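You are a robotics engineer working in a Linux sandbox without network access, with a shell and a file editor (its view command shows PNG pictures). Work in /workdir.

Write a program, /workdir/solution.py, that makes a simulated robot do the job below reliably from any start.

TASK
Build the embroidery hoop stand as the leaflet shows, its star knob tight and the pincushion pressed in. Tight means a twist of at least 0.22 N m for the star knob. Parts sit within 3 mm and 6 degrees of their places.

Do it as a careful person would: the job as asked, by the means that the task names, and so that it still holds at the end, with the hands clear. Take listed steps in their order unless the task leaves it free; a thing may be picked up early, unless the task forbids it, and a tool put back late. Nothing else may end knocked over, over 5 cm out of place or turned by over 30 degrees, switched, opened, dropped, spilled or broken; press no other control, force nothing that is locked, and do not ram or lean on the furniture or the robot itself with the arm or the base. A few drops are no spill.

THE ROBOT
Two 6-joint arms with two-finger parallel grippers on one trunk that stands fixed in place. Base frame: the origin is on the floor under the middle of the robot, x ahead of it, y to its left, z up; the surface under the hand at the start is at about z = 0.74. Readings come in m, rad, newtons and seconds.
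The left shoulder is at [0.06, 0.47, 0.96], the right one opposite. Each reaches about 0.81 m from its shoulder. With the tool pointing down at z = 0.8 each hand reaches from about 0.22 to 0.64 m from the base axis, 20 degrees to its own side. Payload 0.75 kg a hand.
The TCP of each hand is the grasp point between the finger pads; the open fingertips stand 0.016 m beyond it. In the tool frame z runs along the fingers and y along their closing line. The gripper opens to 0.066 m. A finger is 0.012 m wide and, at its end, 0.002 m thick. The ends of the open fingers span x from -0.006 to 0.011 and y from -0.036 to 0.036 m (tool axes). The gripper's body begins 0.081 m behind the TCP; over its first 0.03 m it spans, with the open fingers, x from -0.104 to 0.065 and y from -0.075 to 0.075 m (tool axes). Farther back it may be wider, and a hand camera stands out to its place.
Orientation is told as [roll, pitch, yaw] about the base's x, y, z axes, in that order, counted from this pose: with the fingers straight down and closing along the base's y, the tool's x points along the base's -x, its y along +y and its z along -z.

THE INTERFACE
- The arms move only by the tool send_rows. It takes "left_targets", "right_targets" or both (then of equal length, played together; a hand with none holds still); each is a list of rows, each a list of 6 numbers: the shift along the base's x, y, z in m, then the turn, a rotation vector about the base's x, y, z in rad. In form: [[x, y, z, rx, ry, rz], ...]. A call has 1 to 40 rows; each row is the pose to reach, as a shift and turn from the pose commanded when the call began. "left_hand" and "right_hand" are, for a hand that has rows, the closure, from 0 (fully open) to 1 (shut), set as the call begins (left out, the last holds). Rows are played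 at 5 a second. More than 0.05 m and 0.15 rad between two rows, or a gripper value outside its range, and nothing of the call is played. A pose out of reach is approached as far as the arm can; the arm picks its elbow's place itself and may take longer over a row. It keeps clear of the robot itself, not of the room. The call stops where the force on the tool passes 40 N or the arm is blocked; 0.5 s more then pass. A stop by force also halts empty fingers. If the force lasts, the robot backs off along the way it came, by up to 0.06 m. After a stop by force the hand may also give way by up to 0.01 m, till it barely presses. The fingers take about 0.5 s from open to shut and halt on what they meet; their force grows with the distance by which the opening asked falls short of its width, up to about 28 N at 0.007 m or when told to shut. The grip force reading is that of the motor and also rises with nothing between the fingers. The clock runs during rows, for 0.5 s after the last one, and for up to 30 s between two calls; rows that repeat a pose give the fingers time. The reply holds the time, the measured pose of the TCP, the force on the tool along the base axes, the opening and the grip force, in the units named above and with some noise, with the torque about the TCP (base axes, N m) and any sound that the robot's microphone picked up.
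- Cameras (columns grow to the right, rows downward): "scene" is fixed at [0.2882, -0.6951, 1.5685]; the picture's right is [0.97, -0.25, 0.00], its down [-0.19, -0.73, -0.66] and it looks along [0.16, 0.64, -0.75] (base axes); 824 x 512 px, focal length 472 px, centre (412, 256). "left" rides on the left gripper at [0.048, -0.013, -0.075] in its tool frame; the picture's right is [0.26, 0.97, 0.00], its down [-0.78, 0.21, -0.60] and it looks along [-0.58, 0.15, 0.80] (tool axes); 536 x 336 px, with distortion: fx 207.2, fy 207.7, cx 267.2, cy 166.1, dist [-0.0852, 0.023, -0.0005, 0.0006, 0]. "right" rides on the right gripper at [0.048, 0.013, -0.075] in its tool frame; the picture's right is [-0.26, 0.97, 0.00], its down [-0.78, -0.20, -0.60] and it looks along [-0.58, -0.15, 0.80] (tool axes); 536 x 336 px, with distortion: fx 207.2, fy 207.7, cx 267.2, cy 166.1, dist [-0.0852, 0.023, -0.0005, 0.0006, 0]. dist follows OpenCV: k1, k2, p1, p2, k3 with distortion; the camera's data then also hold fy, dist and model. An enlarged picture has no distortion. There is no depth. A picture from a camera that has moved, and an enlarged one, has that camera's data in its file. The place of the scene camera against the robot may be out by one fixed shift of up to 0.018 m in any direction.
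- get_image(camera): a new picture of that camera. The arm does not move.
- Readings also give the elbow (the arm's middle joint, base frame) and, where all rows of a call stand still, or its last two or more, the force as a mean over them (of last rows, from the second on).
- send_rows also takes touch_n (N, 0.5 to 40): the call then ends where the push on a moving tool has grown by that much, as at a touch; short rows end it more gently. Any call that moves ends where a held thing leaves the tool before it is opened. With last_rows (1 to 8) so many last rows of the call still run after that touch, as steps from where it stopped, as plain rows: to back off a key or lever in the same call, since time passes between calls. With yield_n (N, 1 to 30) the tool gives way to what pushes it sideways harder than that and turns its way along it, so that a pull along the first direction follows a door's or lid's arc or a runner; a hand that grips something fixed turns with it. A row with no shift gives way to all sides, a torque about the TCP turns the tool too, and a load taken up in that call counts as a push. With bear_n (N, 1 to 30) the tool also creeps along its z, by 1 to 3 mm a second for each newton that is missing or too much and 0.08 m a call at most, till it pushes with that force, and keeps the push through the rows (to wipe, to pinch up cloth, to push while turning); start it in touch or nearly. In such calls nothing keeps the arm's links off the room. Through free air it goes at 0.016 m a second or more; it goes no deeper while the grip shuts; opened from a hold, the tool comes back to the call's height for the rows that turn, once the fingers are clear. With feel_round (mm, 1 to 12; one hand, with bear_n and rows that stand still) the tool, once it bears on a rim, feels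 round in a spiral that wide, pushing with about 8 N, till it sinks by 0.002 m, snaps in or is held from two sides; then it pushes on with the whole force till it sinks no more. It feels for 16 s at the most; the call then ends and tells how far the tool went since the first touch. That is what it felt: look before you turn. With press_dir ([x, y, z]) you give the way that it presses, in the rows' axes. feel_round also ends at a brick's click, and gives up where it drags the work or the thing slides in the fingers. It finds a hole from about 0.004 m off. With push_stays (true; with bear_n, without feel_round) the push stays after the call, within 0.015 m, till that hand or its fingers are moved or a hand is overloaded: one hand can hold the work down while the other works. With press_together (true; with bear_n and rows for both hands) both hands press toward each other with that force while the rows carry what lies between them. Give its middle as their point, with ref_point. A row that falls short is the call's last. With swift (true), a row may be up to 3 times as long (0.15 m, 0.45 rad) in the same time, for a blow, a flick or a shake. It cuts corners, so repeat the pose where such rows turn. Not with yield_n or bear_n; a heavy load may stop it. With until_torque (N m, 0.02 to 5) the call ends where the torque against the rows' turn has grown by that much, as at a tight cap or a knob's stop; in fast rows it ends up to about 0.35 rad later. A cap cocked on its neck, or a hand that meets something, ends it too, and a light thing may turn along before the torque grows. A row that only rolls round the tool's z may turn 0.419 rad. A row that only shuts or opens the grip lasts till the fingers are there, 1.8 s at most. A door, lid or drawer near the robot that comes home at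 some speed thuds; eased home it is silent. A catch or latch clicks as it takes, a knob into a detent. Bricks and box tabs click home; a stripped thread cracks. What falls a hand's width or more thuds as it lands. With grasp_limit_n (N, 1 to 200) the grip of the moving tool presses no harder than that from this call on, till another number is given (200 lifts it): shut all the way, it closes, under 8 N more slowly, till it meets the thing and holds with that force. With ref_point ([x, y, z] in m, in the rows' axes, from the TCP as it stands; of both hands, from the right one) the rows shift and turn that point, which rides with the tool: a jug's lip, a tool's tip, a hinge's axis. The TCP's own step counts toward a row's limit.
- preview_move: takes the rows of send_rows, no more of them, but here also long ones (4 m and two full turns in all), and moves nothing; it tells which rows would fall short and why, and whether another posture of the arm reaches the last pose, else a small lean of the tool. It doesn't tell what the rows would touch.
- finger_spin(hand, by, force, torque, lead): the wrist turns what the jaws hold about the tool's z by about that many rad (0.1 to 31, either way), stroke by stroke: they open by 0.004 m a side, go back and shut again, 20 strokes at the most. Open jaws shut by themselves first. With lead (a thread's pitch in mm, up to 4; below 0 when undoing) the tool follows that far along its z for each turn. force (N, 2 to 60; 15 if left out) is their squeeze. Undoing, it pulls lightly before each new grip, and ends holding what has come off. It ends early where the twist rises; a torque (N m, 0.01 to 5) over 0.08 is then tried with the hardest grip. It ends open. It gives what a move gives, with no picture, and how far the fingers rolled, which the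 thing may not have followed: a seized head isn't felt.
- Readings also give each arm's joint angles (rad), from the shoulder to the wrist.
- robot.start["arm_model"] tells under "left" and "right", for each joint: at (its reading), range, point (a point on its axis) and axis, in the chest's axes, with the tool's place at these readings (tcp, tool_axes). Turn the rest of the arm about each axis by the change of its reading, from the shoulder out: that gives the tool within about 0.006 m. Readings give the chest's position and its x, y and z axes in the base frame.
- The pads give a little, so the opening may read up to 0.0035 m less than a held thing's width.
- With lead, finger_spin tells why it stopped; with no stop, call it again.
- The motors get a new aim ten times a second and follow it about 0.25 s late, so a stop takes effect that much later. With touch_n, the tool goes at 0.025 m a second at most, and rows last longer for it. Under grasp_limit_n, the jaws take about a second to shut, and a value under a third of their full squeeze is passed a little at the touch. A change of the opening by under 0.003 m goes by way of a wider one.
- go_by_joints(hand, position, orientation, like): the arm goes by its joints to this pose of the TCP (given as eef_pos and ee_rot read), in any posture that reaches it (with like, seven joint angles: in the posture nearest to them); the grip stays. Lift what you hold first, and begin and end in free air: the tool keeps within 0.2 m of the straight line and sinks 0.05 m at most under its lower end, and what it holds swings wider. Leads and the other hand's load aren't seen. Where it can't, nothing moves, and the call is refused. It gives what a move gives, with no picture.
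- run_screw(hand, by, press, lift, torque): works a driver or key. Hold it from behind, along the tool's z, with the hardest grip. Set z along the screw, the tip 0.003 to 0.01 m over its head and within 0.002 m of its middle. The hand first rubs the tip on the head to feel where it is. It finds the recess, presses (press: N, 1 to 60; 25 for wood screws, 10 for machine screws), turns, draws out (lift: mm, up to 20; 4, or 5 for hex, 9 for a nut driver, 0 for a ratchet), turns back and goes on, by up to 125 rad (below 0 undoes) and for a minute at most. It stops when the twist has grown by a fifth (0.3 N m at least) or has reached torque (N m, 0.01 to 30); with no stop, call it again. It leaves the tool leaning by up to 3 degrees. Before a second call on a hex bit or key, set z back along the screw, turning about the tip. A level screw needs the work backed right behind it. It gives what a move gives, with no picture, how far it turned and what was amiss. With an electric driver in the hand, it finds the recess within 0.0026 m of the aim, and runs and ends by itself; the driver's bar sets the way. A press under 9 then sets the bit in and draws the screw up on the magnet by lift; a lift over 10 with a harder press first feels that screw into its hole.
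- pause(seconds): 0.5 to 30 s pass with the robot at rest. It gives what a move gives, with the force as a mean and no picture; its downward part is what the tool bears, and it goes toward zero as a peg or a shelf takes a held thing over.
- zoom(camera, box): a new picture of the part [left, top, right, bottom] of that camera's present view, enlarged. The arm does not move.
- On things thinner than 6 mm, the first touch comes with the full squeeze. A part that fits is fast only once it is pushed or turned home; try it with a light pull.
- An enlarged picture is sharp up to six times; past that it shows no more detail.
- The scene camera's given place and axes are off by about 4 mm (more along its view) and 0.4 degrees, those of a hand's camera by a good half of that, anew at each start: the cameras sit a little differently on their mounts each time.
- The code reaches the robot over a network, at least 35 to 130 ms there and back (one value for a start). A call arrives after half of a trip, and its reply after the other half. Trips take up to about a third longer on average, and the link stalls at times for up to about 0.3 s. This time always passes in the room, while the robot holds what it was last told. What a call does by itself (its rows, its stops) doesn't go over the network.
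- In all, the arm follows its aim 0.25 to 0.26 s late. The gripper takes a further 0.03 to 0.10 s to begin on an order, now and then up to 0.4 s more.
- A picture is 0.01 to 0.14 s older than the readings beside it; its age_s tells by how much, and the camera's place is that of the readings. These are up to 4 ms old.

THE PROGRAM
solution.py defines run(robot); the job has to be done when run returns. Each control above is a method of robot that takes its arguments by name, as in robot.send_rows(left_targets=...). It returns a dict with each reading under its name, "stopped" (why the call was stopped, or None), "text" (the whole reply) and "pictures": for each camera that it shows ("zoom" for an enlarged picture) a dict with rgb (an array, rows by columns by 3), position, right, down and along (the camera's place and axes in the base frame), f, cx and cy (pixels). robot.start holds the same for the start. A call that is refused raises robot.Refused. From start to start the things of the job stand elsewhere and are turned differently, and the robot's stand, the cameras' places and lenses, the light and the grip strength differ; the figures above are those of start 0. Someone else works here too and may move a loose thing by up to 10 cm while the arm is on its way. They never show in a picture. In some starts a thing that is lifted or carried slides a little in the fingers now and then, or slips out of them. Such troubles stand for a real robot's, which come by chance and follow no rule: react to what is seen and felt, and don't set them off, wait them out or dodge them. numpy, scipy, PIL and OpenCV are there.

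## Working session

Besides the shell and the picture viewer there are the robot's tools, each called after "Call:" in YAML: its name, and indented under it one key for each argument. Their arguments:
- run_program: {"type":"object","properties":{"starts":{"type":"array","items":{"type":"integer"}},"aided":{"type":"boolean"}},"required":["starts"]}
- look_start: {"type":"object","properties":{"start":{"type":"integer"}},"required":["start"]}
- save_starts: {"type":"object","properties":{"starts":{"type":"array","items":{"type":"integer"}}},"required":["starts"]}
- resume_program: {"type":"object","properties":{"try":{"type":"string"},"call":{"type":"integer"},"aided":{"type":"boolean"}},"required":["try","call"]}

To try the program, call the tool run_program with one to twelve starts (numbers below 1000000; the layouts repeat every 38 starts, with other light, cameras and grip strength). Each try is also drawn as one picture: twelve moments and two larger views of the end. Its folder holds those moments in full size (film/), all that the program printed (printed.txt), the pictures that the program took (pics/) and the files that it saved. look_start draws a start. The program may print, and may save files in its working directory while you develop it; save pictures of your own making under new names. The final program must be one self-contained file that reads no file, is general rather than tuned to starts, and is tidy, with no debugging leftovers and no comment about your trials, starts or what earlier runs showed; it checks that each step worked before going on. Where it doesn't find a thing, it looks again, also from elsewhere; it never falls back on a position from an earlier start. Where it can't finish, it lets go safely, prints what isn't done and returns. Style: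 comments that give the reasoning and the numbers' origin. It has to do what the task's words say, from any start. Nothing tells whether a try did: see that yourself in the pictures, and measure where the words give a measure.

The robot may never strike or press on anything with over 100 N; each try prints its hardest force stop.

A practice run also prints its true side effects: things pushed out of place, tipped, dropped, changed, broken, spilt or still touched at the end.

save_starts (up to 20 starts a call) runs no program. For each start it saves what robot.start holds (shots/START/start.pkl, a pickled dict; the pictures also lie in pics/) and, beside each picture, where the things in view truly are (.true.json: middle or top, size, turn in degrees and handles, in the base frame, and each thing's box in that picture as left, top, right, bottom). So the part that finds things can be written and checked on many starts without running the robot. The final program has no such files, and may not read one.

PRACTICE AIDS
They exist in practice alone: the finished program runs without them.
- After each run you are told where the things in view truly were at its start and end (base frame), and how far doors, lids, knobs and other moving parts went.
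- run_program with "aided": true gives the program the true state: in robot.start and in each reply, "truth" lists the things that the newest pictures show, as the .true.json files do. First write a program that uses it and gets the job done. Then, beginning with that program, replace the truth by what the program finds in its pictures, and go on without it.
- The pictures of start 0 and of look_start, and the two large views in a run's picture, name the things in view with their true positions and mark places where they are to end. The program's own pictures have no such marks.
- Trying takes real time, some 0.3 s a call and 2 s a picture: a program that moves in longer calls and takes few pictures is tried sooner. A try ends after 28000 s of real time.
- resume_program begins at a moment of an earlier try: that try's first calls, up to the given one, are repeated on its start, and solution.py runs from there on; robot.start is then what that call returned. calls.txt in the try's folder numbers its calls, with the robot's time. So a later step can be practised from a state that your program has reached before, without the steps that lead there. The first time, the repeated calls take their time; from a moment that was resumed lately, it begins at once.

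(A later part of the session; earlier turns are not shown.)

```bash
cd /workdir; cat src/f_cell.py src/g_evidence.py
```

```text
# ---------------------------------------------------------------- two arms among things

@functools.lru_cache(None)
def gripper_skin(width):
    """Points all over the gripper (opening in mm), each with the clearance that it needs."""
    inside = grid(*[np.arange(a + 3 * MM, b, 14 * MM) for a, b in zip(PALM.low, PALM.high)])
    depth = -PALM.distance(inside)
    points = np.vstack([shape.points + EY * k * width / 2 * MM for k in (1, -1) for shape in FINGER_PIECES[k]]
                       + [PALM.points, inside[(depth > 0) & (depth < 14 * MM)]])
    size = np.select([points[:, 2:] > 0, points[:, 2:] > -40 * MM], [3 * MM, 7 * MM], 14 * MM)
    points = points[np.unique(np.c_[(points / size).round(), size], axis=0, return_index=True)[1]]
    z, x0, x1, _, y = FINGER[0]
    points = np.vstack([points, grid([x0, x1], [-width / 2 - y, width / 2 + y], [z]) * MM])
    return np.c_[points, np.interp(points[:, 2] / MM, [-80, -15, 14], [8, 2, 0.5]) * MM]


# Balls of about 45 mm radius that cover the gripper, for keeping the arms apart.
GRIPPER_BALLS = np.array([(0, 25, -15), (0, -25, -15), (10, 50, -85), (10, -50, -85), (35, 0, -85),
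                          (-70, 0, -110), (0, 0, -140)]) * MM


class Cell:
    """The two hands, the fixed camera and the things whose places are known."""

    def __init__(self, robot):
        self.robot = robot
        self.hands = [Hand(robot, "left"), Hand(robot, "right")]
        self.scene = Body("scene", local=camera_pose(robot.start["pictures"]["scene"]))
        self.things, self.no_go = [], []

    def other(self, hand):
        return self.hands[hand is self.hands[0]]

    @property
    def blockers(self):
        return self.things + self.hands[0].pieces + self.hands[1].pieces

    def snap(self, camera, points=None):
        """An enlarged picture that frames the points, or the camera's whole view."""
        lens = self.robot.start["pictures"][camera.name]
        size = np.array(lens["rgb"].shape[1::-1])
        middle, half = size / 2, size / 2
        if points is not None:
            Q = carry(inverse(camera.T), points)
            xy = Q[:, :2] / np.maximum(Q[:, 2:], 5 * MM)
            r2 = np.minimum((xy ** 2).sum(1, keepdims=True), 3)
            k1, k2 = lens.get("dist", (0, 0))[:2]
            uv = np.clip(lens["f"] * xy * (1 + k1 * r2 + k2 * r2 ** 2) + [lens["cx"], lens["cy"]], 0, size)
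            half = size / 2 * np.clip(1.15 * (np.ptp(uv, axis=0) / size).max(), 1 / 6, 1)
            middle = np.clip((uv.min(0) + uv.max(0)) / 2, half, size - half)
        box = [int(round(v)) for v in (*(middle - half), *(middle + half))]
        picture = self.robot.zoom(camera=camera.name, box=box)["pictures"]["zoom"]
        if camera.parent:
            camera.parent.place_at(camera_pose(picture) @ inverse(camera.parent.told_mount))
        return View(picture, camera)

    def keep(self, view):
        """Make the view independent of where the arms go next."""
        for hand in self.hands:
            for piece in hand.pieces[view.camera is hand.camera:]:
                view.cover(piece.points)
            shoulder, elbow, wrist = hand.links(hand.q)
            limbs = [(shoulder - 0.2 * EZ, shoulder, 0.09), (shoulder, elbow, 0.055), (elbow, wrist, 0.045)]
            for a, b, radius in limbs if view.camera is not hand.camera else ():
                ball = radius * unit(grid(*[(-1, 0, 1)] * 3))
                view.cover(np.vstack([a + ball, b + ball]))
        if view.camera.parent:
            view.camera = Body(view.camera.name, local=view.camera.local, parent=Body("hand", local=view.camera.parent.T))
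        return view

    def all(self, name):
        return [body for body in self.things if body.name == name]

    def standing(self, *but):
        """The things that no hand holds."""
        return [body for body in self.things if not set(body.chain()) & {*but, *self.hands}]

    def skin(self, hand):
        skin = gripper_skin(round(hand.width / MM))
        if hand.held is None:
            return skin
        load = carry(hand.held.local, hand.held.shape.points[::2])
        return np.vstack([skin, np.c_[load, np.zeros(len(load))]])

    def clearance(self, tools, skin, bodies):
        """For each of a stack of tool poses, the room to spare round the skin (20 mm at most)."""
        P = carry(tools, skin[:, :3]).reshape(-1, 3)
        x, y, z = P.T.copy()
        room, least, most = z - TABLE_Z, P.min(0), P.max(0)
        for body in bodies + self.no_go:
            points = body.points
            low, high = points.min(0) - 25 * MM, points.max(0) + 25 * MM
            if (low < most).all() and (high > least).all():
                near = np.flatnonzero((z < high[2]) & (x > low[0]) & (x < high[0]) & (y > low[1]) & (y < high[1]))
                room[near] = np.minimum(room[near], body.distance(P[near]))
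        return np.minimum((room.reshape(len(tools), -1) - skin[:, 3]).min(1), 20 * MM)

    def balls(self, hand, T):
        shoulder, elbow, wrist = hand.links(hand.joints(T))
        balls = [np.linspace(shoulder, elbow, 7), np.linspace(elbow, wrist, 7), carry(T, GRIPPER_BALLS)]
        if hand.held:
            shape = hand.held.shape
            core = shape.centre + (shape.points[::12] - shape.centre) * max(1 - 35 * MM / shape.radius, 0)
            balls.append(carry(T @ hand.held.local, core))
        return np.vstack(balls)

    def arms_apart(self, hand, T, other_T=None):
        other = self.other(hand)
        theirs = self.balls(other, other.T if other_T is None else other_T)
        return length(self.balls(hand, T)[:, None] - theirs).min() - 90 * MM

    def route(self, hand, T):
        """Poses that lead up, across above the tallest thing, and down to T."""
        skin = self.skin(hand)[:, :3]
        ceiling = max([TABLE_Z + 0.1] + [body.points[:, 2].max() for body in self.standing()]) + 22 * MM

        def climb(tool):
            lack = max(ceiling - (skin @ tool[2, :3]).min() - tool[2, 3], 0)
            return [hand.raised(tool, lift) for lift in np.linspace(0, lack, int(np.ceil(lack / 0.03)) + 1)]

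        up, down = climb(hand.T), climb(T)[::-1]
        a, b = hand.joints_for(up[-1]), hand.joints_for(down[0])
        # Rows may shift 0.05 m and turn 0.15 rad; the joints' shares can add up.
        swivel = 10 * length(twist_between(hand.tool(a), hand.tool(a + (b - a) / 10))[3:])
        n = int(max(np.abs(b - a)[:3].max() / 0.09, swivel / 0.13)) + 1
        return up[1:] + [climb(hand.truly(q, hand.errors))[-1] for q in np.linspace(a, b, n + 1)[1:-1]] + down

    def travel(self, hand, T, **options):
        route = self.route(hand, T)
        if min(self.arms_apart(hand, tool) for tool in route) < min(20 * MM, self.arms_apart(hand, hand.T) - 5 * MM):
            self.retire(self.other(hand))
        self.fly(hand, route, **options)

    def fly(self, hand, route, **options):
        hand.drift, hand.arrivals = np.eye(4), 0
        hand.follow(route, **options)
        hand.arrived(hand.joints_for(route[-1]))

    def retire(self, hand):
        """Draw the hand back towards its own shoulder, out of the other's way."""
        waist = np.clip(hand.q[0], -0.7, 0.7)
        T = tool_pose(hand.shoulder + 0.24 * heading(waist) + 0.03 * EZ, waist - np.clip(hand.q[5], -1, 1), 0.2)
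        self.fly(hand, self.route(hand, T))

    def unblock_scene(self, hand, points):
        """Fold the arm up where it hides the fewest of the points from the fixed camera."""
        eye, out = self.scene.T[:3, 3], np.sign(hand.shoulder[1])
        sights = unit(points - eye)

        def cost(T):
            aside = length(np.cross((self.balls(hand, T) - eye)[:, None], sights)).min(0)
            return (aside < 55 * MM).mean() + 0.01 * abs(hand.joints(T)[0])

        self.travel(hand, min((hand.tool(np.array([out * waist, lean, 1.55 - lean, 0, 1.4, 0]))
                               for waist in (0, 0.6, 1.2, 1.8) for lean in (-0.5, -0.2, 0.05)), key=cost))


# ---------------------------------------------------------------- searching the table

# Mean and spread of each paint in View's channels, with a green board as white and the
# brighter parts of the picture as brightness 0.
PAINTS = {
    "wood": ((-0.1, 0.25, 0.20), (0.35, 0.04, 0.05)), "green": ((0.05, 0, 0), (0.3, 0.04, 0.04)),
    "dark": ((-0.7, 0.26, 0.05), (0.35, 0.09, 0.07)), "black": ((-0.7, 0.03, -0.07), (0.35, 0.06, 0.05)),
    "red": ((-0.45, 1.1, -0.09), (0.5, 0.2, 0.07)), "rose": ((-0.4, 0.85, -0.23), (0.5, 0.2, 0.08)),
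    "brass": ((-0.1, 0.28, 0.5), (0.6, 0.09, 0.12)),
}
TABLE_HUE = np.array([0.31, 0.2])
# How far from upright a thing can come to rest (degrees); the others look alike upside down.
STEEPEST = {"board": 0, "base": 0, "inner hoop": 25, "outer hoop": 25, "knob": 180, "pincushion": 180}


def paint_maps(views, casts):
    """For each view, how like each paint its pixels are, at half size.

    Exposure differs from picture to picture and the colour cast from camera to
    camera; both are read off the work area, which is mostly bare table.
    casts keeps each camera's first one, as closer views may show no table.
    """
    colours = []
    for view in views:
        uv = view.project(AREA)[0]
        uv = uv[view.holds(uv)].astype(int)
        colours.append(np.vstack([view.image[uv[:, 1], uv[:, 0]], view.image[50::100, 50::200].reshape(-1, 3)]))
    for view, own in zip(views, colours):
        hues = np.vstack([c for v, c in zip(views, colours) if v.camera.name == view.camera.name])[:, 1:]
        cast = np.median(hues[np.argsort(length(hues - TABLE_HUE - 0.03))[:len(hues) // 3]], 0) - TABLE_HUE
        cast = casts.setdefault(view.camera.name, cast)
        image = cv2.pyrDown(view.image) - np.r_[np.percentile(own[:, 0], 70), cast].astype(np.float32)
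        yield [np.exp(-0.5 * (((image - mean) / width) ** 2).sum(2)) for mean, width in np.float32(list(PAINTS.values()))]


class Evidence:
    """What the views show between two corners of the table, gathered in cells above it.

    A cell holds the edge that the views see through it, as a quadratic form of
    its direction, and the paints. Only where a thing really is do the views
    agree, and any pose of a shape can be rated by looking up a few cells.
    """

    def __init__(self, views, casts, low, high, cell=3 * MM):
        self.low, self.cell = np.r_[low, TABLE_Z], cell
        axes = [np.arange(a, b, cell) for a, b in zip(self.low, np.r_[high, TABLE_Z + 0.062])]
        self.size = np.array([len(axis) for axis in axes])
        self.columns = grid(axes[0], axes[1], [TABLE_Z])
        self.floor = np.full(len(self.columns), TABLE_Z)
        sums = np.zeros((len(self.columns), self.size[2], 7 + len(PAINTS)), np.float32)
        i, j = np.triu_indices(3)
        for view, paints in zip(views, paint_maps(views, casts)):
            uv, depth = view.project(self.columns + 20 * MM * EZ)
            seen = np.flatnonzero((np.abs(uv / view.size - 0.5) < 0.55).all(1) & (view.f / depth > 330))
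            for live in np.array_split(seen, len(seen) // 20000 + 1) if len(seen) else ():
                level = int(np.clip(np.log2(0.6 * cell * view.f / np.median(depth[live])) + 0.5, 0, 5))
                at = view.project(self.columns[live, None] + (axes[2] - TABLE_Z)[:, None] * EZ)[0]
                R, slant = view.camera.T[:3, :3], (uv[live] - view.c) / view.f
                a, b = ((R[:, k] - slant[:, k:k + 1] * R[:, 2]).astype(np.float32) for k in (0, 1))
                norm = np.where(i == j, -2, -4).astype(np.float32) / (a * a + b * b).sum(1, keepdims=True)
                forms = np.stack([a[:, i] * a[:, j] - b[:, i] * b[:, j], a[:, i] * b[:, j] + b[:, i] * a[:, j]], 1)
                layers = [sample(view.field(level), at / 2 ** level) @ (forms * norm[:, None])]
                layers += [sample(paint, at / 2) for paint in paints] + [np.ones(at.shape[:2], np.float32)]
                sums[live] += np.dstack(layers) * view.holds(at)[..., None]
        sums += np.r_[0.1 * (i == j), [0.05] * len(PAINTS), 0.5].astype(np.float32)  # an unseen cell may hold anything
        sums = (sums[..., :-1] / sums[..., -1:]).reshape(-1, 6 + len(PAINTS))
        self.edges, self.paints = sums[:, :6].copy(), sums[:, 6:].copy()

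    def index(self, P):
        cells = np.clip((P - self.low) / self.cell + 0.5, 0, self.size - 1).astype(np.int32)
        return (cells[..., 0] * self.size[1] + cells[..., 1]) * self.size[2] + cells[..., 2]

    def explain(self, body):
        """Take out what a known thing accounts for; a slab becomes a floor for others."""
        around = grid(*[(-self.cell, 0, self.cell)] * 3)
        edges = carry(body.T, np.vstack([body.shape.sharp[:, :3], body.shape.points]))
        self.edges[self.index(edges[:, None] + around)] = 0
        paint = self.paints[:, list(PAINTS).index(body.shape.sketch[1])]
        if body.name in SLABS:
            within = -body.distance(self.columns + 8 * MM * EZ)
            self.floor[within > 3 * MM] = TABLE_Z + SLABS[body.name] * MM
            paint[np.repeat(within > -5 * MM, self.size[2])] *= 0.3 if body.name == "base" else 0
        else:
            paint[self.index(body.points[:, None] + around)] = 0

    def painted(self, shape, R, at):
        """How much of the shape's paint there is within it, and how much round it, at each pose."""
        _, paint, spots = shape.sketch
        likeness = self.paints[self.index(spots @ R.swapaxes(-1, -2) + at[..., None, :]), list(PAINTS).index(paint)]
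        return likeness[..., :32].mean(-1), likeness[..., 32:].mean(-1)

    def edged(self, P, along):
        i, j = np.triu_indices(3)
        along = along.astype(np.float32)
        return np.einsum("npk,npk->np", self.edges[self.index(P)], along[..., i] * along[..., j]).clip(-0.05, 0.5).mean(1)

    def brink(self):
        """The table's front edge, where the wood begins, as (x at y = 0, slope)."""
        lines, y = grid(np.arange(0.2, 0.42, 2 * MM), np.arange(-0.2, 0.2, 0.005)), np.arange(-0.45, 0.45, 0.01)
        P = (lines[:, :1] + lines[:, 1:] * y)[..., None] * EX + y[:, None] * EY + TABLE_Z * EZ
        wood = [self.paints[self.index(P + k * 12 * MM * EX), list(PAINTS).index("wood")].mean(1) for k in (1, -1)]
        return lines[np.argmax(self.edged(P, 0 * P + EY) * (wood[0] - wood[1]).clip(0))]

    def spin(self, body):
        """Turn a nearly round thing about its axis until its lugs, lobes or clamp are where they are seen."""
        lines = body.shape.sharp
        poses = np.array([body.T @ upright(0, angle) for angle in np.arange(0, 360, 2) * DEG])
        turned = poses[:, :3, :3].swapaxes(1, 2)
        P = lines[:, :3] @ turned + poses[:, None, :3, 3]
        merit = self.edged(P, lines[:, 3:6] @ turned)
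        if body.name == "outer hoop":
            clamp = length(lines[:, :2]) > 86 * MM
            merit += 0.3 * self.paints[self.index(P[:, clamp]), list(PAINTS).index("brass")].mean(1)
        body.local = poses[merit.argmax()]

    def rate(self, shape, R, xy, lines):
        """The merits and heights of the shape, turned by each R and let down at each xy."""
        turned = R.swapaxes(1, 2)
        P = lines[:, :3] @ turned + np.c_[xy, np.zeros(len(xy))][:, None]
        height = (self.floor[self.index(P) // self.size[2]] - P[..., 2]).max(1) + shape.low[2]
        P[..., 2] += height[:, None]
        within, around = self.painted(shape, R, np.c_[xy, height])
        return self.edged(P, lines[:, 3:6] @ turned) * (0.03 + np.maximum(within - 0.6 * around, 0)), height

    def guesses(self, name, count):
        """The likeliest poses of the named thing, best first and unlike each other."""
        shape, steepest = SHAPES[name], STEEPEST.get(name, 90) * DEG
        lines, rng = shape.sketch[0], np.random.default_rng(0)
        tilts = np.minimum(np.r_[np.zeros(1500), rng.uniform(0, steepest, 3000), [np.pi / 2] * 500], steepest)
        spins = rng.uniform(0, 2 * np.pi, (2, len(tilts)))
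        turns = Rotation.from_euler("ZXZ", np.c_[spins[0], tilts, spins[1]]).as_matrix()
        turns = turns[(np.ptp(turns[:, 2] @ lines[:, :3].T, axis=1) < 0.055) | (tilts == 0)]  # else it would fall
        # Each try puts some edge point of the shape over a cell that holds an edge and some of its paint.
        paint = self.paints[:, list(PAINTS).index(shape.sketch[1])]
        lure = (length(self.edges) * (paint + 0.02) ** 2).reshape(len(self.columns), -1).max(1).astype(float) + 1e-9
        R = turns[rng.integers(len(turns), size=40000)]
        xy = self.columns[rng.choice(len(lure), len(R), p=lure / lure.sum()), :2] \
            - np.einsum("nij,nj->ni", R[:, :2], lines[rng.integers(len(lines), size=len(R)), :3])
        merit = np.concatenate([self.rate(shape, R[k:k + 2000], xy[k:k + 2000], lines)[0] for k in range(0, len(R), 2000)])
        # The best then climb by random steps, in the end rated by all their edges.
        for keep, step in ((1500, 6), (500, 5), (200, 4), (200, 2.5), (60, 2), (60, 1)):
            best = np.argsort(-merit)[:keep]
            R, xy = R[best], xy[best]
            lines = lines if keep > 100 else np.vstack([lines, shape.sharp[::2, :6]])
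            merit = self.rate(shape, R, xy, lines)[0]
            for k in range(16):
                swivel = rng.normal(size=(keep, 3)) * [steepest > 0, steepest > 0, 1] * 0.6 * step * MM / shape.radius
                new_R = Rotation.from_rotvec(swivel).as_matrix() @ R
                new_xy = xy + rng.normal(size=(keep, 2)) * 0.6 * step * MM + ((R - new_R) @ shape.centre)[:, :2]
                if k % 4 == 0:
                    spin = np.pi if k == 0 else rng.uniform(0, 2 * np.pi, (keep, 1))
                    new_R, new_xy = R @ Rotation.from_rotvec(spin * EZ).as_matrix(), xy
                new = self.rate(shape, new_R, new_xy, lines)[0]
                better = new > merit
                R[better], xy[better], merit[better] = new_R[better], new_xy[better], new[better]
            merit = merit * self._novelty(xy + (R @ shape.centre)[:, :2], merit)
        found = []
        for k, height in zip(np.argsort(-merit), self.rate(shape, R, xy, lines)[1][np.argsort(-merit)]):
            body = Body(name, shape, pose(R[k], np.r_[xy[k], height]))
            #D body.merit = merit[k]
            if len(found) < count and all(other.distance(body.points).max() > 1.5 * self.cell for other in found):
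                found.append(body)
        return found

    @staticmethod
    def _novelty(places, merit):
        """Marks down tries that have many better ones at the same place, so that other places stay in the race."""
        ahead = ((length(places[:, None] - places) < 15 * MM) & (merit > merit[:, None])).sum(1)
        return 1 / (1 + 3 * ahead / len(merit))
```

```bash
cd /workdir; cat src/h_find.py
```

```text
# ---------------------------------------------------------------- finding things

AREA = grid(np.linspace(0.22, 0.76, 12), np.linspace(-0.6, 0.6, 25), [TABLE_Z + 0.02])  # what the hands can reach
# The kit, the easiest to find first.
KIT = ["board", "board", "base", "outer hoop", "inner hoop", "pincushion", "spool", "dark arm", "knob", "column",
       "leg", "leg", "leg", "leg", "pale arm", "washer"]
# Views of the work area for each hand: x, y towards its own side, bearing towards the
# middle, tilt, distance. They work every joint, so that the arm's errors can be told apart.
SURVEY = [(0.39, 0.27, -25, -30, 0.32), (0.49, 0.06, -85, -15, 0.28), (0.36, 0.12, -15, 15, 0.30),
          (0.32, 0.17, 10, 10, 0.31), (0.31, 0.21, 45, 15, 0.34), (0.52, 0.04, 40, 20, 0.33),
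          (0.45, 0.42, 100, 0, 0.31), (0.48, 0.48, 100, 5, 0.30)]
# A guess's merit: chance agreement stays under the first, a thing in plain view gets over the second.
DOUBTFUL, SURE = 0.42, 0.64


class Finder(Cell):
    """Finds the kit on the table, and finds things again that have moved."""

    def __init__(self, robot):
        super().__init__(robot)
        self.casts, self.brink, self.holes = {}, None, []

    def tiles(self):
        """The work area in enlarged pictures from the fixed camera, at about 1.6 pixels a millimetre."""
        lens = self.robot.start["pictures"]["scene"]
        whole = View(lens, self.scene)
        uv, depth = whole.project(AREA)
        uv = uv[whole.holds(uv)]
        span = whole.size / np.clip(1600 * np.median(depth) / lens["f"], 1, 6)
        low, high = np.maximum(uv.min(0) - 8, 0), np.minimum(uv.max(0) + 8, whole.size) - span
        counts = np.ceil(np.maximum(high - low, 0) / (0.95 * span)).astype(int) + 1
        views = []
        for corner in grid(*map(np.linspace, low, high, counts)).clip(0, whole.size - span):
            if ((uv > corner) & (uv < corner + span)).all(1).any():
                box = [int(v) for v in (*corner, *(corner + span))]
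                views.append(View(self.robot.zoom(camera="scene", box=box)["pictures"]["zoom"], self.scene))
        return views

    def sighting(self, hand, T):
        self.travel(hand, T, **hand.jaws(OPEN))
        return self.snap(hand.camera), hand.q

    def survey(self, hand):
        side = np.sign(hand.shoulder[1])
        return [self.sighting(hand, hand.viewing(np.array([x, side * y, TABLE_Z]), -side * bearing * DEG, tilt * DEG, far))
                for x, y, bearing, tilt, far in SURVEY]

    def seat_camera(self, hand, views):
        """Find how the hand's camera sits on its mount, from the fingertips in its pictures."""
        search(views[:3], hand.tips, hand.camera, spread(2.5, 0.2), hand.pieces, (2, 1, 0.5))
        fit = Fit(views, hand.tips, {hand.camera: spread(2.5, 0.1)}, hand.pieces, (1.5, 0.8, 0.5), {hand.camera: hand.told_mount})
        #D log('mount', twist_between(hand.told_mount, hand.camera.local) / spread(1, 1), np.array(fit.support(*hand.tips)))

    def orient(self, hand, sightings):
        """Find where each picture was taken from by the known things in it, and learn the arm's errors from that."""
        now, marks, views = hand.q, self.standing(), []
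        for view, q in sightings:
            hand.place_at(hand.tool(q))
            self.keep(view)
        hand.place_at(hand.tool(now))
        # A clear match is taken first; what it teaches narrows the search in the other pictures.
        for least in (0.65, 0.45):
            for view, q in sightings:
                if view not in views:
                    stance, doubt = view.camera.parent, hand.uncertainty(q)
                    stance.local = hand.truly(q, hand.errors)
                    search([view], marks, stance, doubt, marks, (12, 6, 6, 3, 3, 1.5))
                    fit = Fit([view], marks, {stance: 3 * doubt}, marks)
                    share, found = fit.support(*marks)
                    #D log('   orient', hand.name, '%.2f %d' % (share, found), twist_between(hand.truly(q, hand.errors), stance.T) / spread(1, 1), doubt / spread(1, 1))
                    if share > least and found > 25:
                        hand.learn(q, stance.T, fit.covariance(stance))
                        views.append(view)
        return views

    def freedom(self, body, shift=3):
        """The spread of a loose thing's pose: one that lies flat can only slide."""
        yaw = shift * MM / body.shape.radius / DEG
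        return lying(shift, yaw) if tilt_of(body.T) < 0.5 * DEG else spread(shift, yaw)

    def settle(self, body):
        """Lay a thing that is within 2.5 mm of lying flat exactly on what is under it."""
        x, y, z = body.T[:3, 3]
        heights = (0, *SLABS.values(), SLABS["board"] - TENONS.get(body.name, 0))
        floor = min((TABLE_Z + height * MM for height in heights), key=lambda floor: abs(floor - z))
        if body.name in SLABS or max(abs(z - floor), tilt_of(body.T) * body.shape.radius) < 2.5 * MM:
            body.local = upright((x, y, TABLE_Z if body.name in SLABS else floor), yaw_of(body.T))

    def examine(self, body, views, evidence, sigma=None):
        """Fit a guess to the eight best views. Gives its merit, from its edges and its paint."""
        worth = [view.holds(view.project(body.points)[0]).mean() * view.f / length(view.eye - body.centre)
                 for view in views]
        views = [views[i] for i in np.argsort(worth)[-8:] if worth[i] > 0]
        doubt = spread(2.5, 2.5 * MM / body.shape.radius / DEG) if sigma is None else sigma
        search(views, [body], body, self.freedom(body) if sigma is None else sigma, self.things, (4, 2.5, 1.5, 0.8))
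        if body.name in ("inner hoop", "outer hoop", "knob"):
            Fit(views, [body], {body: doubt}, self.things, (2.5, 1.5))
            evidence.spin(body)
        share, found = Fit(views, [body], {body: doubt}, self.things, (2.5, 1.5, 1, 0.6)).support(body)
        paint = evidence.painted(body.shape, body.T[:3, :3], body.T[:3, 3])[0]
        #D log('      guess', body.name, '%.3f %.2f %d paint %.2f' % (getattr(body, 'merit', 0), share, found, paint), body.centre / MM, 'tilt %.0f' % (tilt_of(body.T) / DEG))
        return share * found / (found + 10) * min(paint / 0.2, 1) + 0.2 * paint

    def recognise(self, name, views, evidence, sigma=None):
        """The named thing at the best of the evidence's guesses, if the pictures bear it out."""
        guesses = evidence.guesses(name, 6 if name in (*SLABS, "knob") else 3)
        if name not in SLABS:  # the cells tell a small thing's place better than its lean
            at = guesses[0].centre * [1, 1, 0]
            at[2] = evidence.floor[evidence.index(at) // evidence.size[2]]
            guesses.append(Body(name, SHAPES[name], pose(swing(guesses[0].T[:3, 2], EZ) @ guesses[0].T[:3, :3], at)))
        homes = [board.T @ pose(at=np.array([k * x, k * y, SLABS["board"] - TENONS[name]]) * MM)
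                 for board in self.all("board") for k in (1, -1) for x, y in HOMES.get(name, ())]
        guesses += [Body(name, SHAPES[name], T) for T in homes
                    if evidence.painted(SHAPES[name], T[:3, :3], T[:3, 3])[0] > 0.15
                    and all(length(T[:3, 3] - body.T[:3, 3]) > 10 * MM for body in self.things)]
        for body in guesses:
            body.merit = self.examine(body, views, evidence, sigma)
        best = max(guesses, key=lambda body: body.merit)
        return best if best.merit > DOUBTFUL else None

    def adjust(self, views, reaches=(2.5, 1.2, 0.6)):
        """Fit all loose things and all cameras to each other."""
        things = self.standing()
        free = {view.camera.parent or view.camera: spread(3, 0.4) for view in views}
        free |= {body: self.freedom(body) for body in things if body.parent is None}
        return Fit(views, things, free, things, reaches)

    def find_slabs(self, tiles):
        """The boards and the base, whose known sizes also tell the fixed camera's true height."""
        evidence = Evidence(tiles, self.casts, AREA.min(0)[:2], AREA.max(0)[:2], cell=5 * MM)
        for name in KIT[:3]:
            body = self.recognise(name, tiles, evidence, spread(10, 0.5, 2))
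            if body:
                self.things.append(body)
                sight = body.centre - self.scene.T[:3, 3]
                evidence.explain(Body(name, body.shape, shifted(body.T, sight * (TABLE_Z - body.T[2, 3]) / sight[2])))
        if not self.things:
            raise Lost("the kit is not in the fixed camera's view")
        self.scene.local = shifted(self.scene.T, EZ * np.median([TABLE_Z - body.T[2, 3] for body in self.things]))
        for body in self.things:
            self.settle(body)
        self.adjust(tiles, (6, 3, 1.5, 0.8))

    def gather(self, views, low, high, cell=3 * MM):
        """The evidence of the views for anything that is not yet known."""
        evidence = Evidence(views, self.casts, low[:2], high[:2], cell)
        for body in self.standing():
            evidence.explain(body)
        return evidence

    def find_parts(self, views):
        evidence = self.gather(views, AREA.min(0), AREA.max(0))
        self.brink = evidence.brink()
        for name in self.missing():
            body = self.recognise(name, views, evidence)
            if body:
                self.settle(body)
                self.things.append(body)
                evidence.explain(body)

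    def missing(self):
        return [name for i, name in enumerate(KIT) if KIT[:i].count(name) >= len(self.all(name))]

    def fence(self):
        """Keep the hands off the leaflet's easel, which leans back by 36 degrees just beyond the boards."""
        foot = max(body.points[:, 0].max() for body in self.things if body.name in SLABS) / MM + 25
        corners = [(foot + x, y, z) for x, z in ((0, 0), (195, 270), (400, 0)) for y in (-600, 600)]
        self.no_go = [Body("easel", Shape(50).hull(corners, "black").done(), pose(at=TABLE_Z * EZ))]

    def mark_leg_board(self):
        """The board in which the legs stand also has two pegs, on the same side."""
        feet = np.array([leg.T[:3, 3] for leg in self.all("leg")])
        homes = np.c_[HOMES["leg"], [SLABS["board"] - TENONS["leg"]] * 4] * MM

        def misfit(board, yaw):
            return np.median(length(carry(board.T @ upright(0, yaw), homes)[:, None] - feet).min(1))

        board, yaw = min(itertools.product(self.all("board"), (0, np.pi)), key=lambda guess: misfit(*guess))
        board.local = board.T @ upright(0, yaw)
        self.things += [Body("peg", SHAPES["peg"], pose(at=np.r_[at, 0] * MM), board) for at in PEGS]
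        self.holes = [(board, home / MM) for home in homes]

    def take_stock(self):
        for hand in self.hands:
            self.unblock_scene(hand, AREA)
        views = [self.keep(view) for view in self.tiles()]
        self.find_slabs(views)
        self.fence()
        for hand in self.hands:
            sightings = self.survey(hand)
            self.retire(hand)
            self.seat_camera(hand, [view for view, _ in sightings])
            views += self.orient(hand, sightings)
        self.adjust(views)
        self.find_parts(views)
        self.adjust(views)
        #D report(self, views)
        for body in list(self.things):
            self.settle(body)
            if body.merit < SURE or tilt_of(body.T) > 15 * DEG:
                self.find_again(body)
        for name in self.missing():
            self.things.append(self.locate(name))
        self.fence()
        self.mark_leg_board()

    def look_round(self, centre, radius):
        """Views of a part of the table from several sides, by the empty hands and the fixed camera."""
        points = centre + grid([-radius, 0, radius], [-radius, 0, radius], [0])
        views, ways = [], [unit(self.scene.T[:3, 3] - centre)]
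        for hand in sorted(self.hands, key=lambda hand: -length(hand.shoulder - centre)):
            tools = np.array([hand.viewing(centre, bearing * DEG, tilt * DEG, np.clip(2 * radius, 0.25, 0.33))
                              for bearing in range(0, 360, 20) for tilt in (-20, 0, 15, 30)])
            cost = hand.strain(tools) + np.where(self.clearance(tools, gripper_skin(66), self.standing()) > 15 * MM, 0, np.inf)
            sides = unit((tools @ hand.camera.local)[:, :3, 3] - centre)
            nearer = length(hand.shoulder - centre) <= length(self.other(hand).shoulder - centre)
            for _ in range(5 - len(ways) if nearer or self.other(hand).held else 1):
                if hand.held is None and cost.min() < np.inf:
                    best = np.argmin(0.1 * cost + (sides @ np.array(ways).T).max(1))
                    ways.append(sides[best])
                    for wide in self.orient(hand, [self.sighting(hand, tools[best])]):
                        views.append(self.keep(self.snap(hand.camera, points)))
                        views[-1].camera = wide.camera
            self.unblock_scene(hand, points)
        return views + [self.keep(self.snap(self.scene, points))]

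    def look_for(self, name, place, radius):
        centre = np.r_[place[:2], TABLE_Z + 0.02]
        views = self.look_round(centre, radius)
        body = self.recognise(name, views, self.gather(views, centre - radius, centre + radius, min(radius / 25, 3 * MM)))
        #D log('  look_for', name, centre, radius, len(views), body and (body.centre / MM, body.merit, tilt_of(body.T) / DEG)); show(Fit(views, [body] * bool(body), {}, self.things, (0.6,)), views, '')
        return body

    def locate(self, name, near=None):
        """Look for a thing where it was, then round about, then all over the table."""
        close = SHAPES[name].radius + 30 * MM
        looks = [(place, 0.2) for place in grid([0.36, 0.6], [-0.13, -0.42, 0.15, 0.42])]
        if near is not None:
            looks = [(near, close), (near, close + 0.12)] + sorted(looks, key=lambda look: length(look[0] - near[:2]))
        for place, radius in looks:
            body = self.look_for(name, place, radius)
            if body and (radius > close or length(body.centre[:2] - place[:2]) > 25 * MM):
                body = self.look_for(name, body.centre, close)
            if body and body.merit > (DOUBTFUL + SURE) / 2:
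                self.settle(body)
                return body
        raise Lost(f"the {name} is nowhere to be seen")

    def find_again(self, body):
        family = [other for other in self.things if body in other.chain()]
        self.things = [other for other in self.things if other not in family]
        body.attach(None)
        body.local = self.locate(body.name, body.centre).T
        self.things += family
```

```bash
cd /workdir; cat src/i_plan.py
```

```text
# ---------------------------------------------------------------- choosing hands, grips and places

class Grip:
    """A way to hold a part: hold is the tool's pose in the part's frame."""

    def __init__(self, at, bearing, width, tilt, cost=0.0):
        """at (mm) is where the fingers pinch and how low their tips go."""
        R = tool_pose(0, bearing * DEG, tilt * DEG)[:3, :3]
        z, x0, x1, _, _ = FINGER[0]
        lowest = min(R[2] @ (x0, 0, z), R[2] @ (x1, 0, z))
        self.hold = pose(R, (at - np.r_[R[:2] @ ((x0 + x1) / 2, 0, z - 3), lowest]) * MM)
        self.width = width * MM
        self.cost = cost + (tilt / 30) ** 2  # leaning fingers bear on less of the part


def grips(name, sites, tilts=range(-80, 81, 10)):
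    """The grips at sites (place, bearing, width, cost) in which the open gripper clears the part itself."""
    found = [Grip(np.array(at), bearing, width, tilt, cost) for at, bearing, width, cost in sites for tilt in tilts]
    return [grip for grip in found
            if SHAPES[name].distance(carry(grip.hold, gripper_skin(round(grip.width / MM) + 10)[:, :3])).min() > 0]


def rim_sites(radius, angles, height, width):
    return [(radius * heading(a * DEG) + height * EZ, a + side, width, 0) for a in angles for side in (90, -90)]


# Beside the notch, where an arm is whole; farther out or less deep only if need be.
ARM_SITES = [((x, 0, z), bearing, 32, (x > 30) + (z > 2)) for x in (28, 42) for z in (2, 7) for bearing in (0, 180)]
GRIPS = {name: grips(name, *how) for name, how in {
    "base": [[((*POST, 30), a, 18 if a % 180 else 12, 0) for a in range(0, 360, 90)]],
    "spool": [[((0, 0, 18), 0, 25.5, 0)]],
    "pincushion": [[((0, 0, 16), 0, 39.5, 0)]],
    "column": [[((0, 0, 16), 0, 41.6, 0)]],
    "dark arm": [ARM_SITES],
    "pale arm": [ARM_SITES],
    "washer": [[((0, 0, 1.2), 0, 27.2, 0)]],
    "knob": [[((0, 0, 8), 0, 37, 0)]],
    "leg": [[((0, 0, 45), 0, 14, 0)]],
    "inner hoop": [rim_sites(72.5, (25, 45, 65), 5, 7), range(-40, 41, 10)],
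    "outer hoop": [rim_sites(79.9, range(-60, 241, 15), 6, 6.2), range(-40, 41, 10)],
}.items()}
# The one grip in which the wrist can spin the knob: upright, and on its axis.
SPINNING = min(GRIPS["knob"], key=lambda grip: grip.cost)
SPINNING.hold[:2, 3] = 0
# How many turns about its axis leave a part as it was; the others count as round.
FOLDS = {"base": 1, "dark arm": 2, "pale arm": 2, "inner hoop": 4, "outer hoop": 1}
REGRIP_COST = 4.0  # as much as leaning the fingers by 60 degrees
UPRIGHT_REACH = 0.57  # from the shoulder: upper arm and forearm, less room for corrections

Carry = collections.namedtuple("Carry", "cost hand grip pick put seat")


class Seat(Body):
    """Where a part is to go (mm).

    gates are the heights above that at which it meets a tip or a rim. short is
    the height at which the carrying ends, and only the grip, if but one will do.
    """

    def __init__(self, on, at, gates=(), yaw=0.0, short=0, only=None):
        super().__init__("seat", local=upright(np.multiply(at, MM), yaw), parent=on)
        self.gates, self.short, self.only = np.multiply(gates, MM), short * MM, only
        self.headroom = max(self.gates, default=0) - self.short + 10 * MM


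def alike(part, T):
    """The poses that cannot be told from T."""
    n = FOLDS.get(part.name, 24)
    return np.array([T @ upright(0, 2 * np.pi * k / n) for k in range(n)])


def nearest_alike(part, T, near):
    step = 2 * np.pi / FOLDS.get(part.name, 1e6)
    M = T[:3, :3].T @ near[:3, :3]
    return T @ upright(0, step * round(np.arctan2(M[1, 0] - M[0, 1], M[0, 0] + M[1, 1]) / step))


def way_out(tools):
    """The direction nearest to upward in which open fingers slide off a part."""
    closing = tools[..., :3, 1]
    return unit(EZ - closing * closing[..., 2:])


def gaps(shape, poses, other):
    """The distance of the shape, at each of a stack of poses, from another body."""
    relative, small, large = inverse(other.T) @ poses, shape, other.shape
    if small.radius > large.radius:
        relative, small, large = np.linalg.inv(relative), large, small
    return large.distance(carry(relative, small.few).reshape(-1, 3)).reshape(-1, len(small.few)).min(1)


class Planner(Finder):
    """Works out which hand takes a thing, how, and by way of which places."""

    def rate(self, hand, tools, width, obstacles):
        """The cost of going to each of the tool poses with the jaws this far open, and away again."""
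        out, skin = way_out(tools), gripper_skin(round(width / MM))
        cost = hand.strain(tools) + 0.5 * hand.strain(shifted(tools, 15 * MM * out)) \
            + np.where(np.abs(tools[:, 2, 1]) < 0.55, 6 * tools[:, 2, 1] ** 2, np.inf)
        for lift in (0, 0.02, 0.05, 0.09):
            live = np.flatnonzero(cost < np.inf)
            if not len(live) or not obstacles:
                break
            above = hand.raised(shifted(tools[live], min(lift, 0.05) * out[live]), max(lift - 0.05, 0))
            room = self.clearance(above, skin, obstacles)
            cost[live] += np.where(room > 0, 0.5 * np.exp(-np.abs(room) / (4 * MM)), np.inf)
            if lift == 0:  # better where the jaws can also open wide
                cost[live] += self.clearance(above, gripper_skin(round(width / MM) + 12), obstacles) < 0
        return cost

    def options(self, part, seat=None, roughly=False):
        """For each hand and grip, the cost and the best tool pose with the part on the seat, or where it is.

        Roughly, only the arms' reach is looked at.
        """
        T, headroom = (shifted(seat.T, seat.short * EZ), seat.headroom) if seat else (part.T, 0)
        kit, obstacles = GRIPS[part.name], [] if roughly else self.standing(part)
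        tools = alike(part, T)[None] @ np.array([grip.hold for grip in kit])[:, None]
        flat = tools.reshape(-1, 4, 4)
        cost = np.array([self.rate(hand, flat, kit[-1].width + 10 * MM, obstacles) + 0.5 * hand.strain(shifted(flat, headroom * EZ))
                         for hand in self.hands]).reshape(2, len(kit), -1)
        return cost.min(2), tools[np.arange(len(kit)), cost.argmin(2)]

    def best_carry(self, part, source, target, seat):
        """The best hand and grip that two sets of options share."""
        kit = GRIPS[part.name]
        cost = source[0] + target[0] + [grip.cost if seat.only in (None, grip) else np.inf for grip in kit]
        h, g = np.unravel_index(cost.argmin(), cost.shape)
        return Carry(cost[h, g], self.hands[h], kit[g], source[1][h, g], target[1][h, g], seat)

    def on_table(self, P):
        """How far points lie within the part of the table that is known to be there and clear."""
        known = np.vstack([board.points for board in self.all("board")])
        x, y = P[..., 0], P[..., 1]
        return np.min([x - self.brink[0] - self.brink[1] * y, known[:, 0].max() - x,
                       y - known[:, 1].min() + 0.05, known[:, 1].max() + 0.05 - y], 0)

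    def rests(self, part, avoid=()):
        """Free places where the part can be set down: a leg needs a hole, the others level ground."""
        others = self.standing(part) + list(avoid)
        if part.name == "leg":
            seats = [Seat(on, at, [TENONS["leg"]]) for on, at in self.holes]
            return [seat for seat in seats if all(length(leg.T[:3, 3] - seat.T[:3, 3]) > 10 * MM for leg in self.all("leg"))]
        yaws = np.random.default_rng(0).uniform(0, 2 * np.pi, 1200)
        spots = np.array([upright(at, yaw) for at, yaw in
                          zip(grid(np.linspace(0.25, 0.62, 24), np.linspace(-0.4, 0.4, 50), [TABLE_Z]), yaws)])
        core = carry(spots, part.shape.few * [0.75, 0.75, 0] + 10 * MM * EZ)  # the rest may overhang
        free = self.on_table(core).min(1) > 10 * MM
        for body in sorted(others, key=lambda body: body.name not in SLABS):
            upon = (body.distance(core.reshape(-1, 3)).reshape(len(spots), -1).max(1) < -5 * MM) \
                & (body.name in SLABS and body not in avoid)
            spots[upon, 2, 3] += SLABS.get(body.name, 0) * MM
            free &= upon | (gaps(part.shape, spots, body) > 14 * MM)
        return [Seat(None, T[:3, 3] / MM, yaw=yaw_of(T)) for T in spots[free]]

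    def cheapest(self, rests, move_to, best):
        """The best of the moves to the rests, looking closely only at those that are roughly good."""
        for move in sorted((move_to(rest, True) for rest in rests), key=lambda move: move.cost)[:150]:
            if move.cost + 0.5 < best.cost:
                best = min(best, move_to(move.seat, False), key=lambda move: move.cost)
        return best

    def plan(self, part, seat, regrip_cost=REGRIP_COST):
        """The first carry of the cheapest way to the seat, if need be by way of a resting place."""
        source, target = self.options(part), self.options(part, seat)
        direct = self.best_carry(part, source, target, seat)

        def by_way_of(rest, roughly):
            between = self.options(part, rest, roughly)
            first = self.best_carry(part, source, between, rest)
            return first._replace(cost=first.cost + regrip_cost + self.best_carry(part, between, target, seat).cost)

        if direct.cost <= regrip_cost + source[0].min() + target[0].min():
            return direct
        return self.cheapest(self.rests(part), by_way_of, direct)

    def plan_aside(self, part, avoid):
        """The carry to a resting place clear of the bodies to avoid, and near the middle, where both hands reach."""
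        source = self.options(part)

        def aside(rest, roughly):
            move = self.best_carry(part, source, self.options(part, rest, roughly), rest)
            return move._replace(cost=move.cost + 10 * abs(rest.T[1, 3]))

        return self.cheapest(self.rests(part, avoid), aside, Carry(np.inf, *[None] * 5))

    def plan_slide(self, base):
        """The base's way to where its post is within reach, and the parts that lie in that way.

        The knob can only be spun by a hand that stands upright over the post.
        Beyond that, the less either hand has to lean its fingers, the better.
        """
        moves = grid(np.arange(-0.2, 0.011, 0.01), np.arange(-0.1, 0.101, 0.005), [0], [0], [0], np.arange(-28, 29, 14) * DEG)
        post = base.T @ pose(at=np.r_[POST, 0] * MM)
        reach = np.array([length((post[:3, 3] + moves[:, :3] - hand.shoulder)[:, :2]) for hand in self.hands])
        relay = np.minimum(self.options(self.all("knob")[0])[0][:, GRIPS["knob"].index(SPINNING)], REGRIP_COST)
        cost = (relay[:, None] + 1000 * np.maximum(reach - UPRIGHT_REACH, 0)).min(0) \
            + 200 * (np.maximum(reach - 0.54, 0) ** 2).sum(0) + length(moves * [10, 10, 0, 0, 0, 3]) + (length(moves) > MM)
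        ways = np.array([[nudged(post, k * move) for move in moves] for k in (0.35, 0.7, 1)]) @ inverse(post) @ base.T
        cost[self.on_table(carry(ways[-1], base.shape.few)).min(1) < min(self.on_table(base.points).min() - MM, 5 * MM)] = np.inf
        crowded = {}
        for body in self.standing(base):
            wanted = {"board": 8, "dark arm": 25, "pale arm": 25}.get(body.name, 14) * MM  # for fingers to get at it
            wanted = min(wanted, gaps(base.shape, base.T[None], body)[0] - MM)
            crowded[body] = np.min([gaps(base.shape, stage, body) for stage in ways], 0) < wanted
            cost[crowded[body]] += REGRIP_COST if body.name in GRIPS else np.inf
        best = cost.argmin()
        #D log('slide', moves[best], 'cost %.1f' % cost[best], 'reach', reach[:, best], [b.name for b in crowded if crowded[b][best]])
        return [Body("base", base.shape, T) for T in (base.T, *ways[:, best])], [body for body in crowded if crowded[body][best]]

    def plan_shove(self, arm):
        """The hand, the tool pose and the shift that draw a cross arm into the open, by shut fingertips in its slot."""
        shifts, others = grid(*[np.arange(-0.05, 0.051, 0.0025)] * 2, [0]), self.standing(arm)
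        spots = shifted(upright((*arm.centre[:2], TABLE_Z), yaw_of(arm.T)), shifts)
        room = np.min([gaps(arm.shape, spots, body) for body in others] + [self.on_table(spots[:, :3, 3])], 0)
        goal = spots[np.argmax(np.minimum(room, 22 * MM) - 0.1 * length(shifts))]
        depth = (8 if arm.name == "pale arm" else 2) * MM  # 5 to 6 mm into the slot
        start, end = carry(arm.T, (depth + 4 * MM) * EZ) - 4 * MM * EZ, carry(goal, depth * EZ)
        pokes = [Grip(0, bearing, 0, tilt) for bearing in range(0, 360, 30) for tilt in (0, 15, 30, 45)]
        holds = np.array([poke.hold for poke in pokes])
        cost = np.array([sum(self.rate(hand, shifted(holds, at), 0, others) for at in (start, end)) for hand in self.hands]) \
            + [2 * poke.cost for poke in pokes]
        if cost.min() == np.inf:
            raise Lost(f"no hand gets at the {arm.name}")
        h, i = np.unravel_index(cost.argmin(), cost.shape)
        return self.hands[h], shifted(holds[i], start), end - start
```

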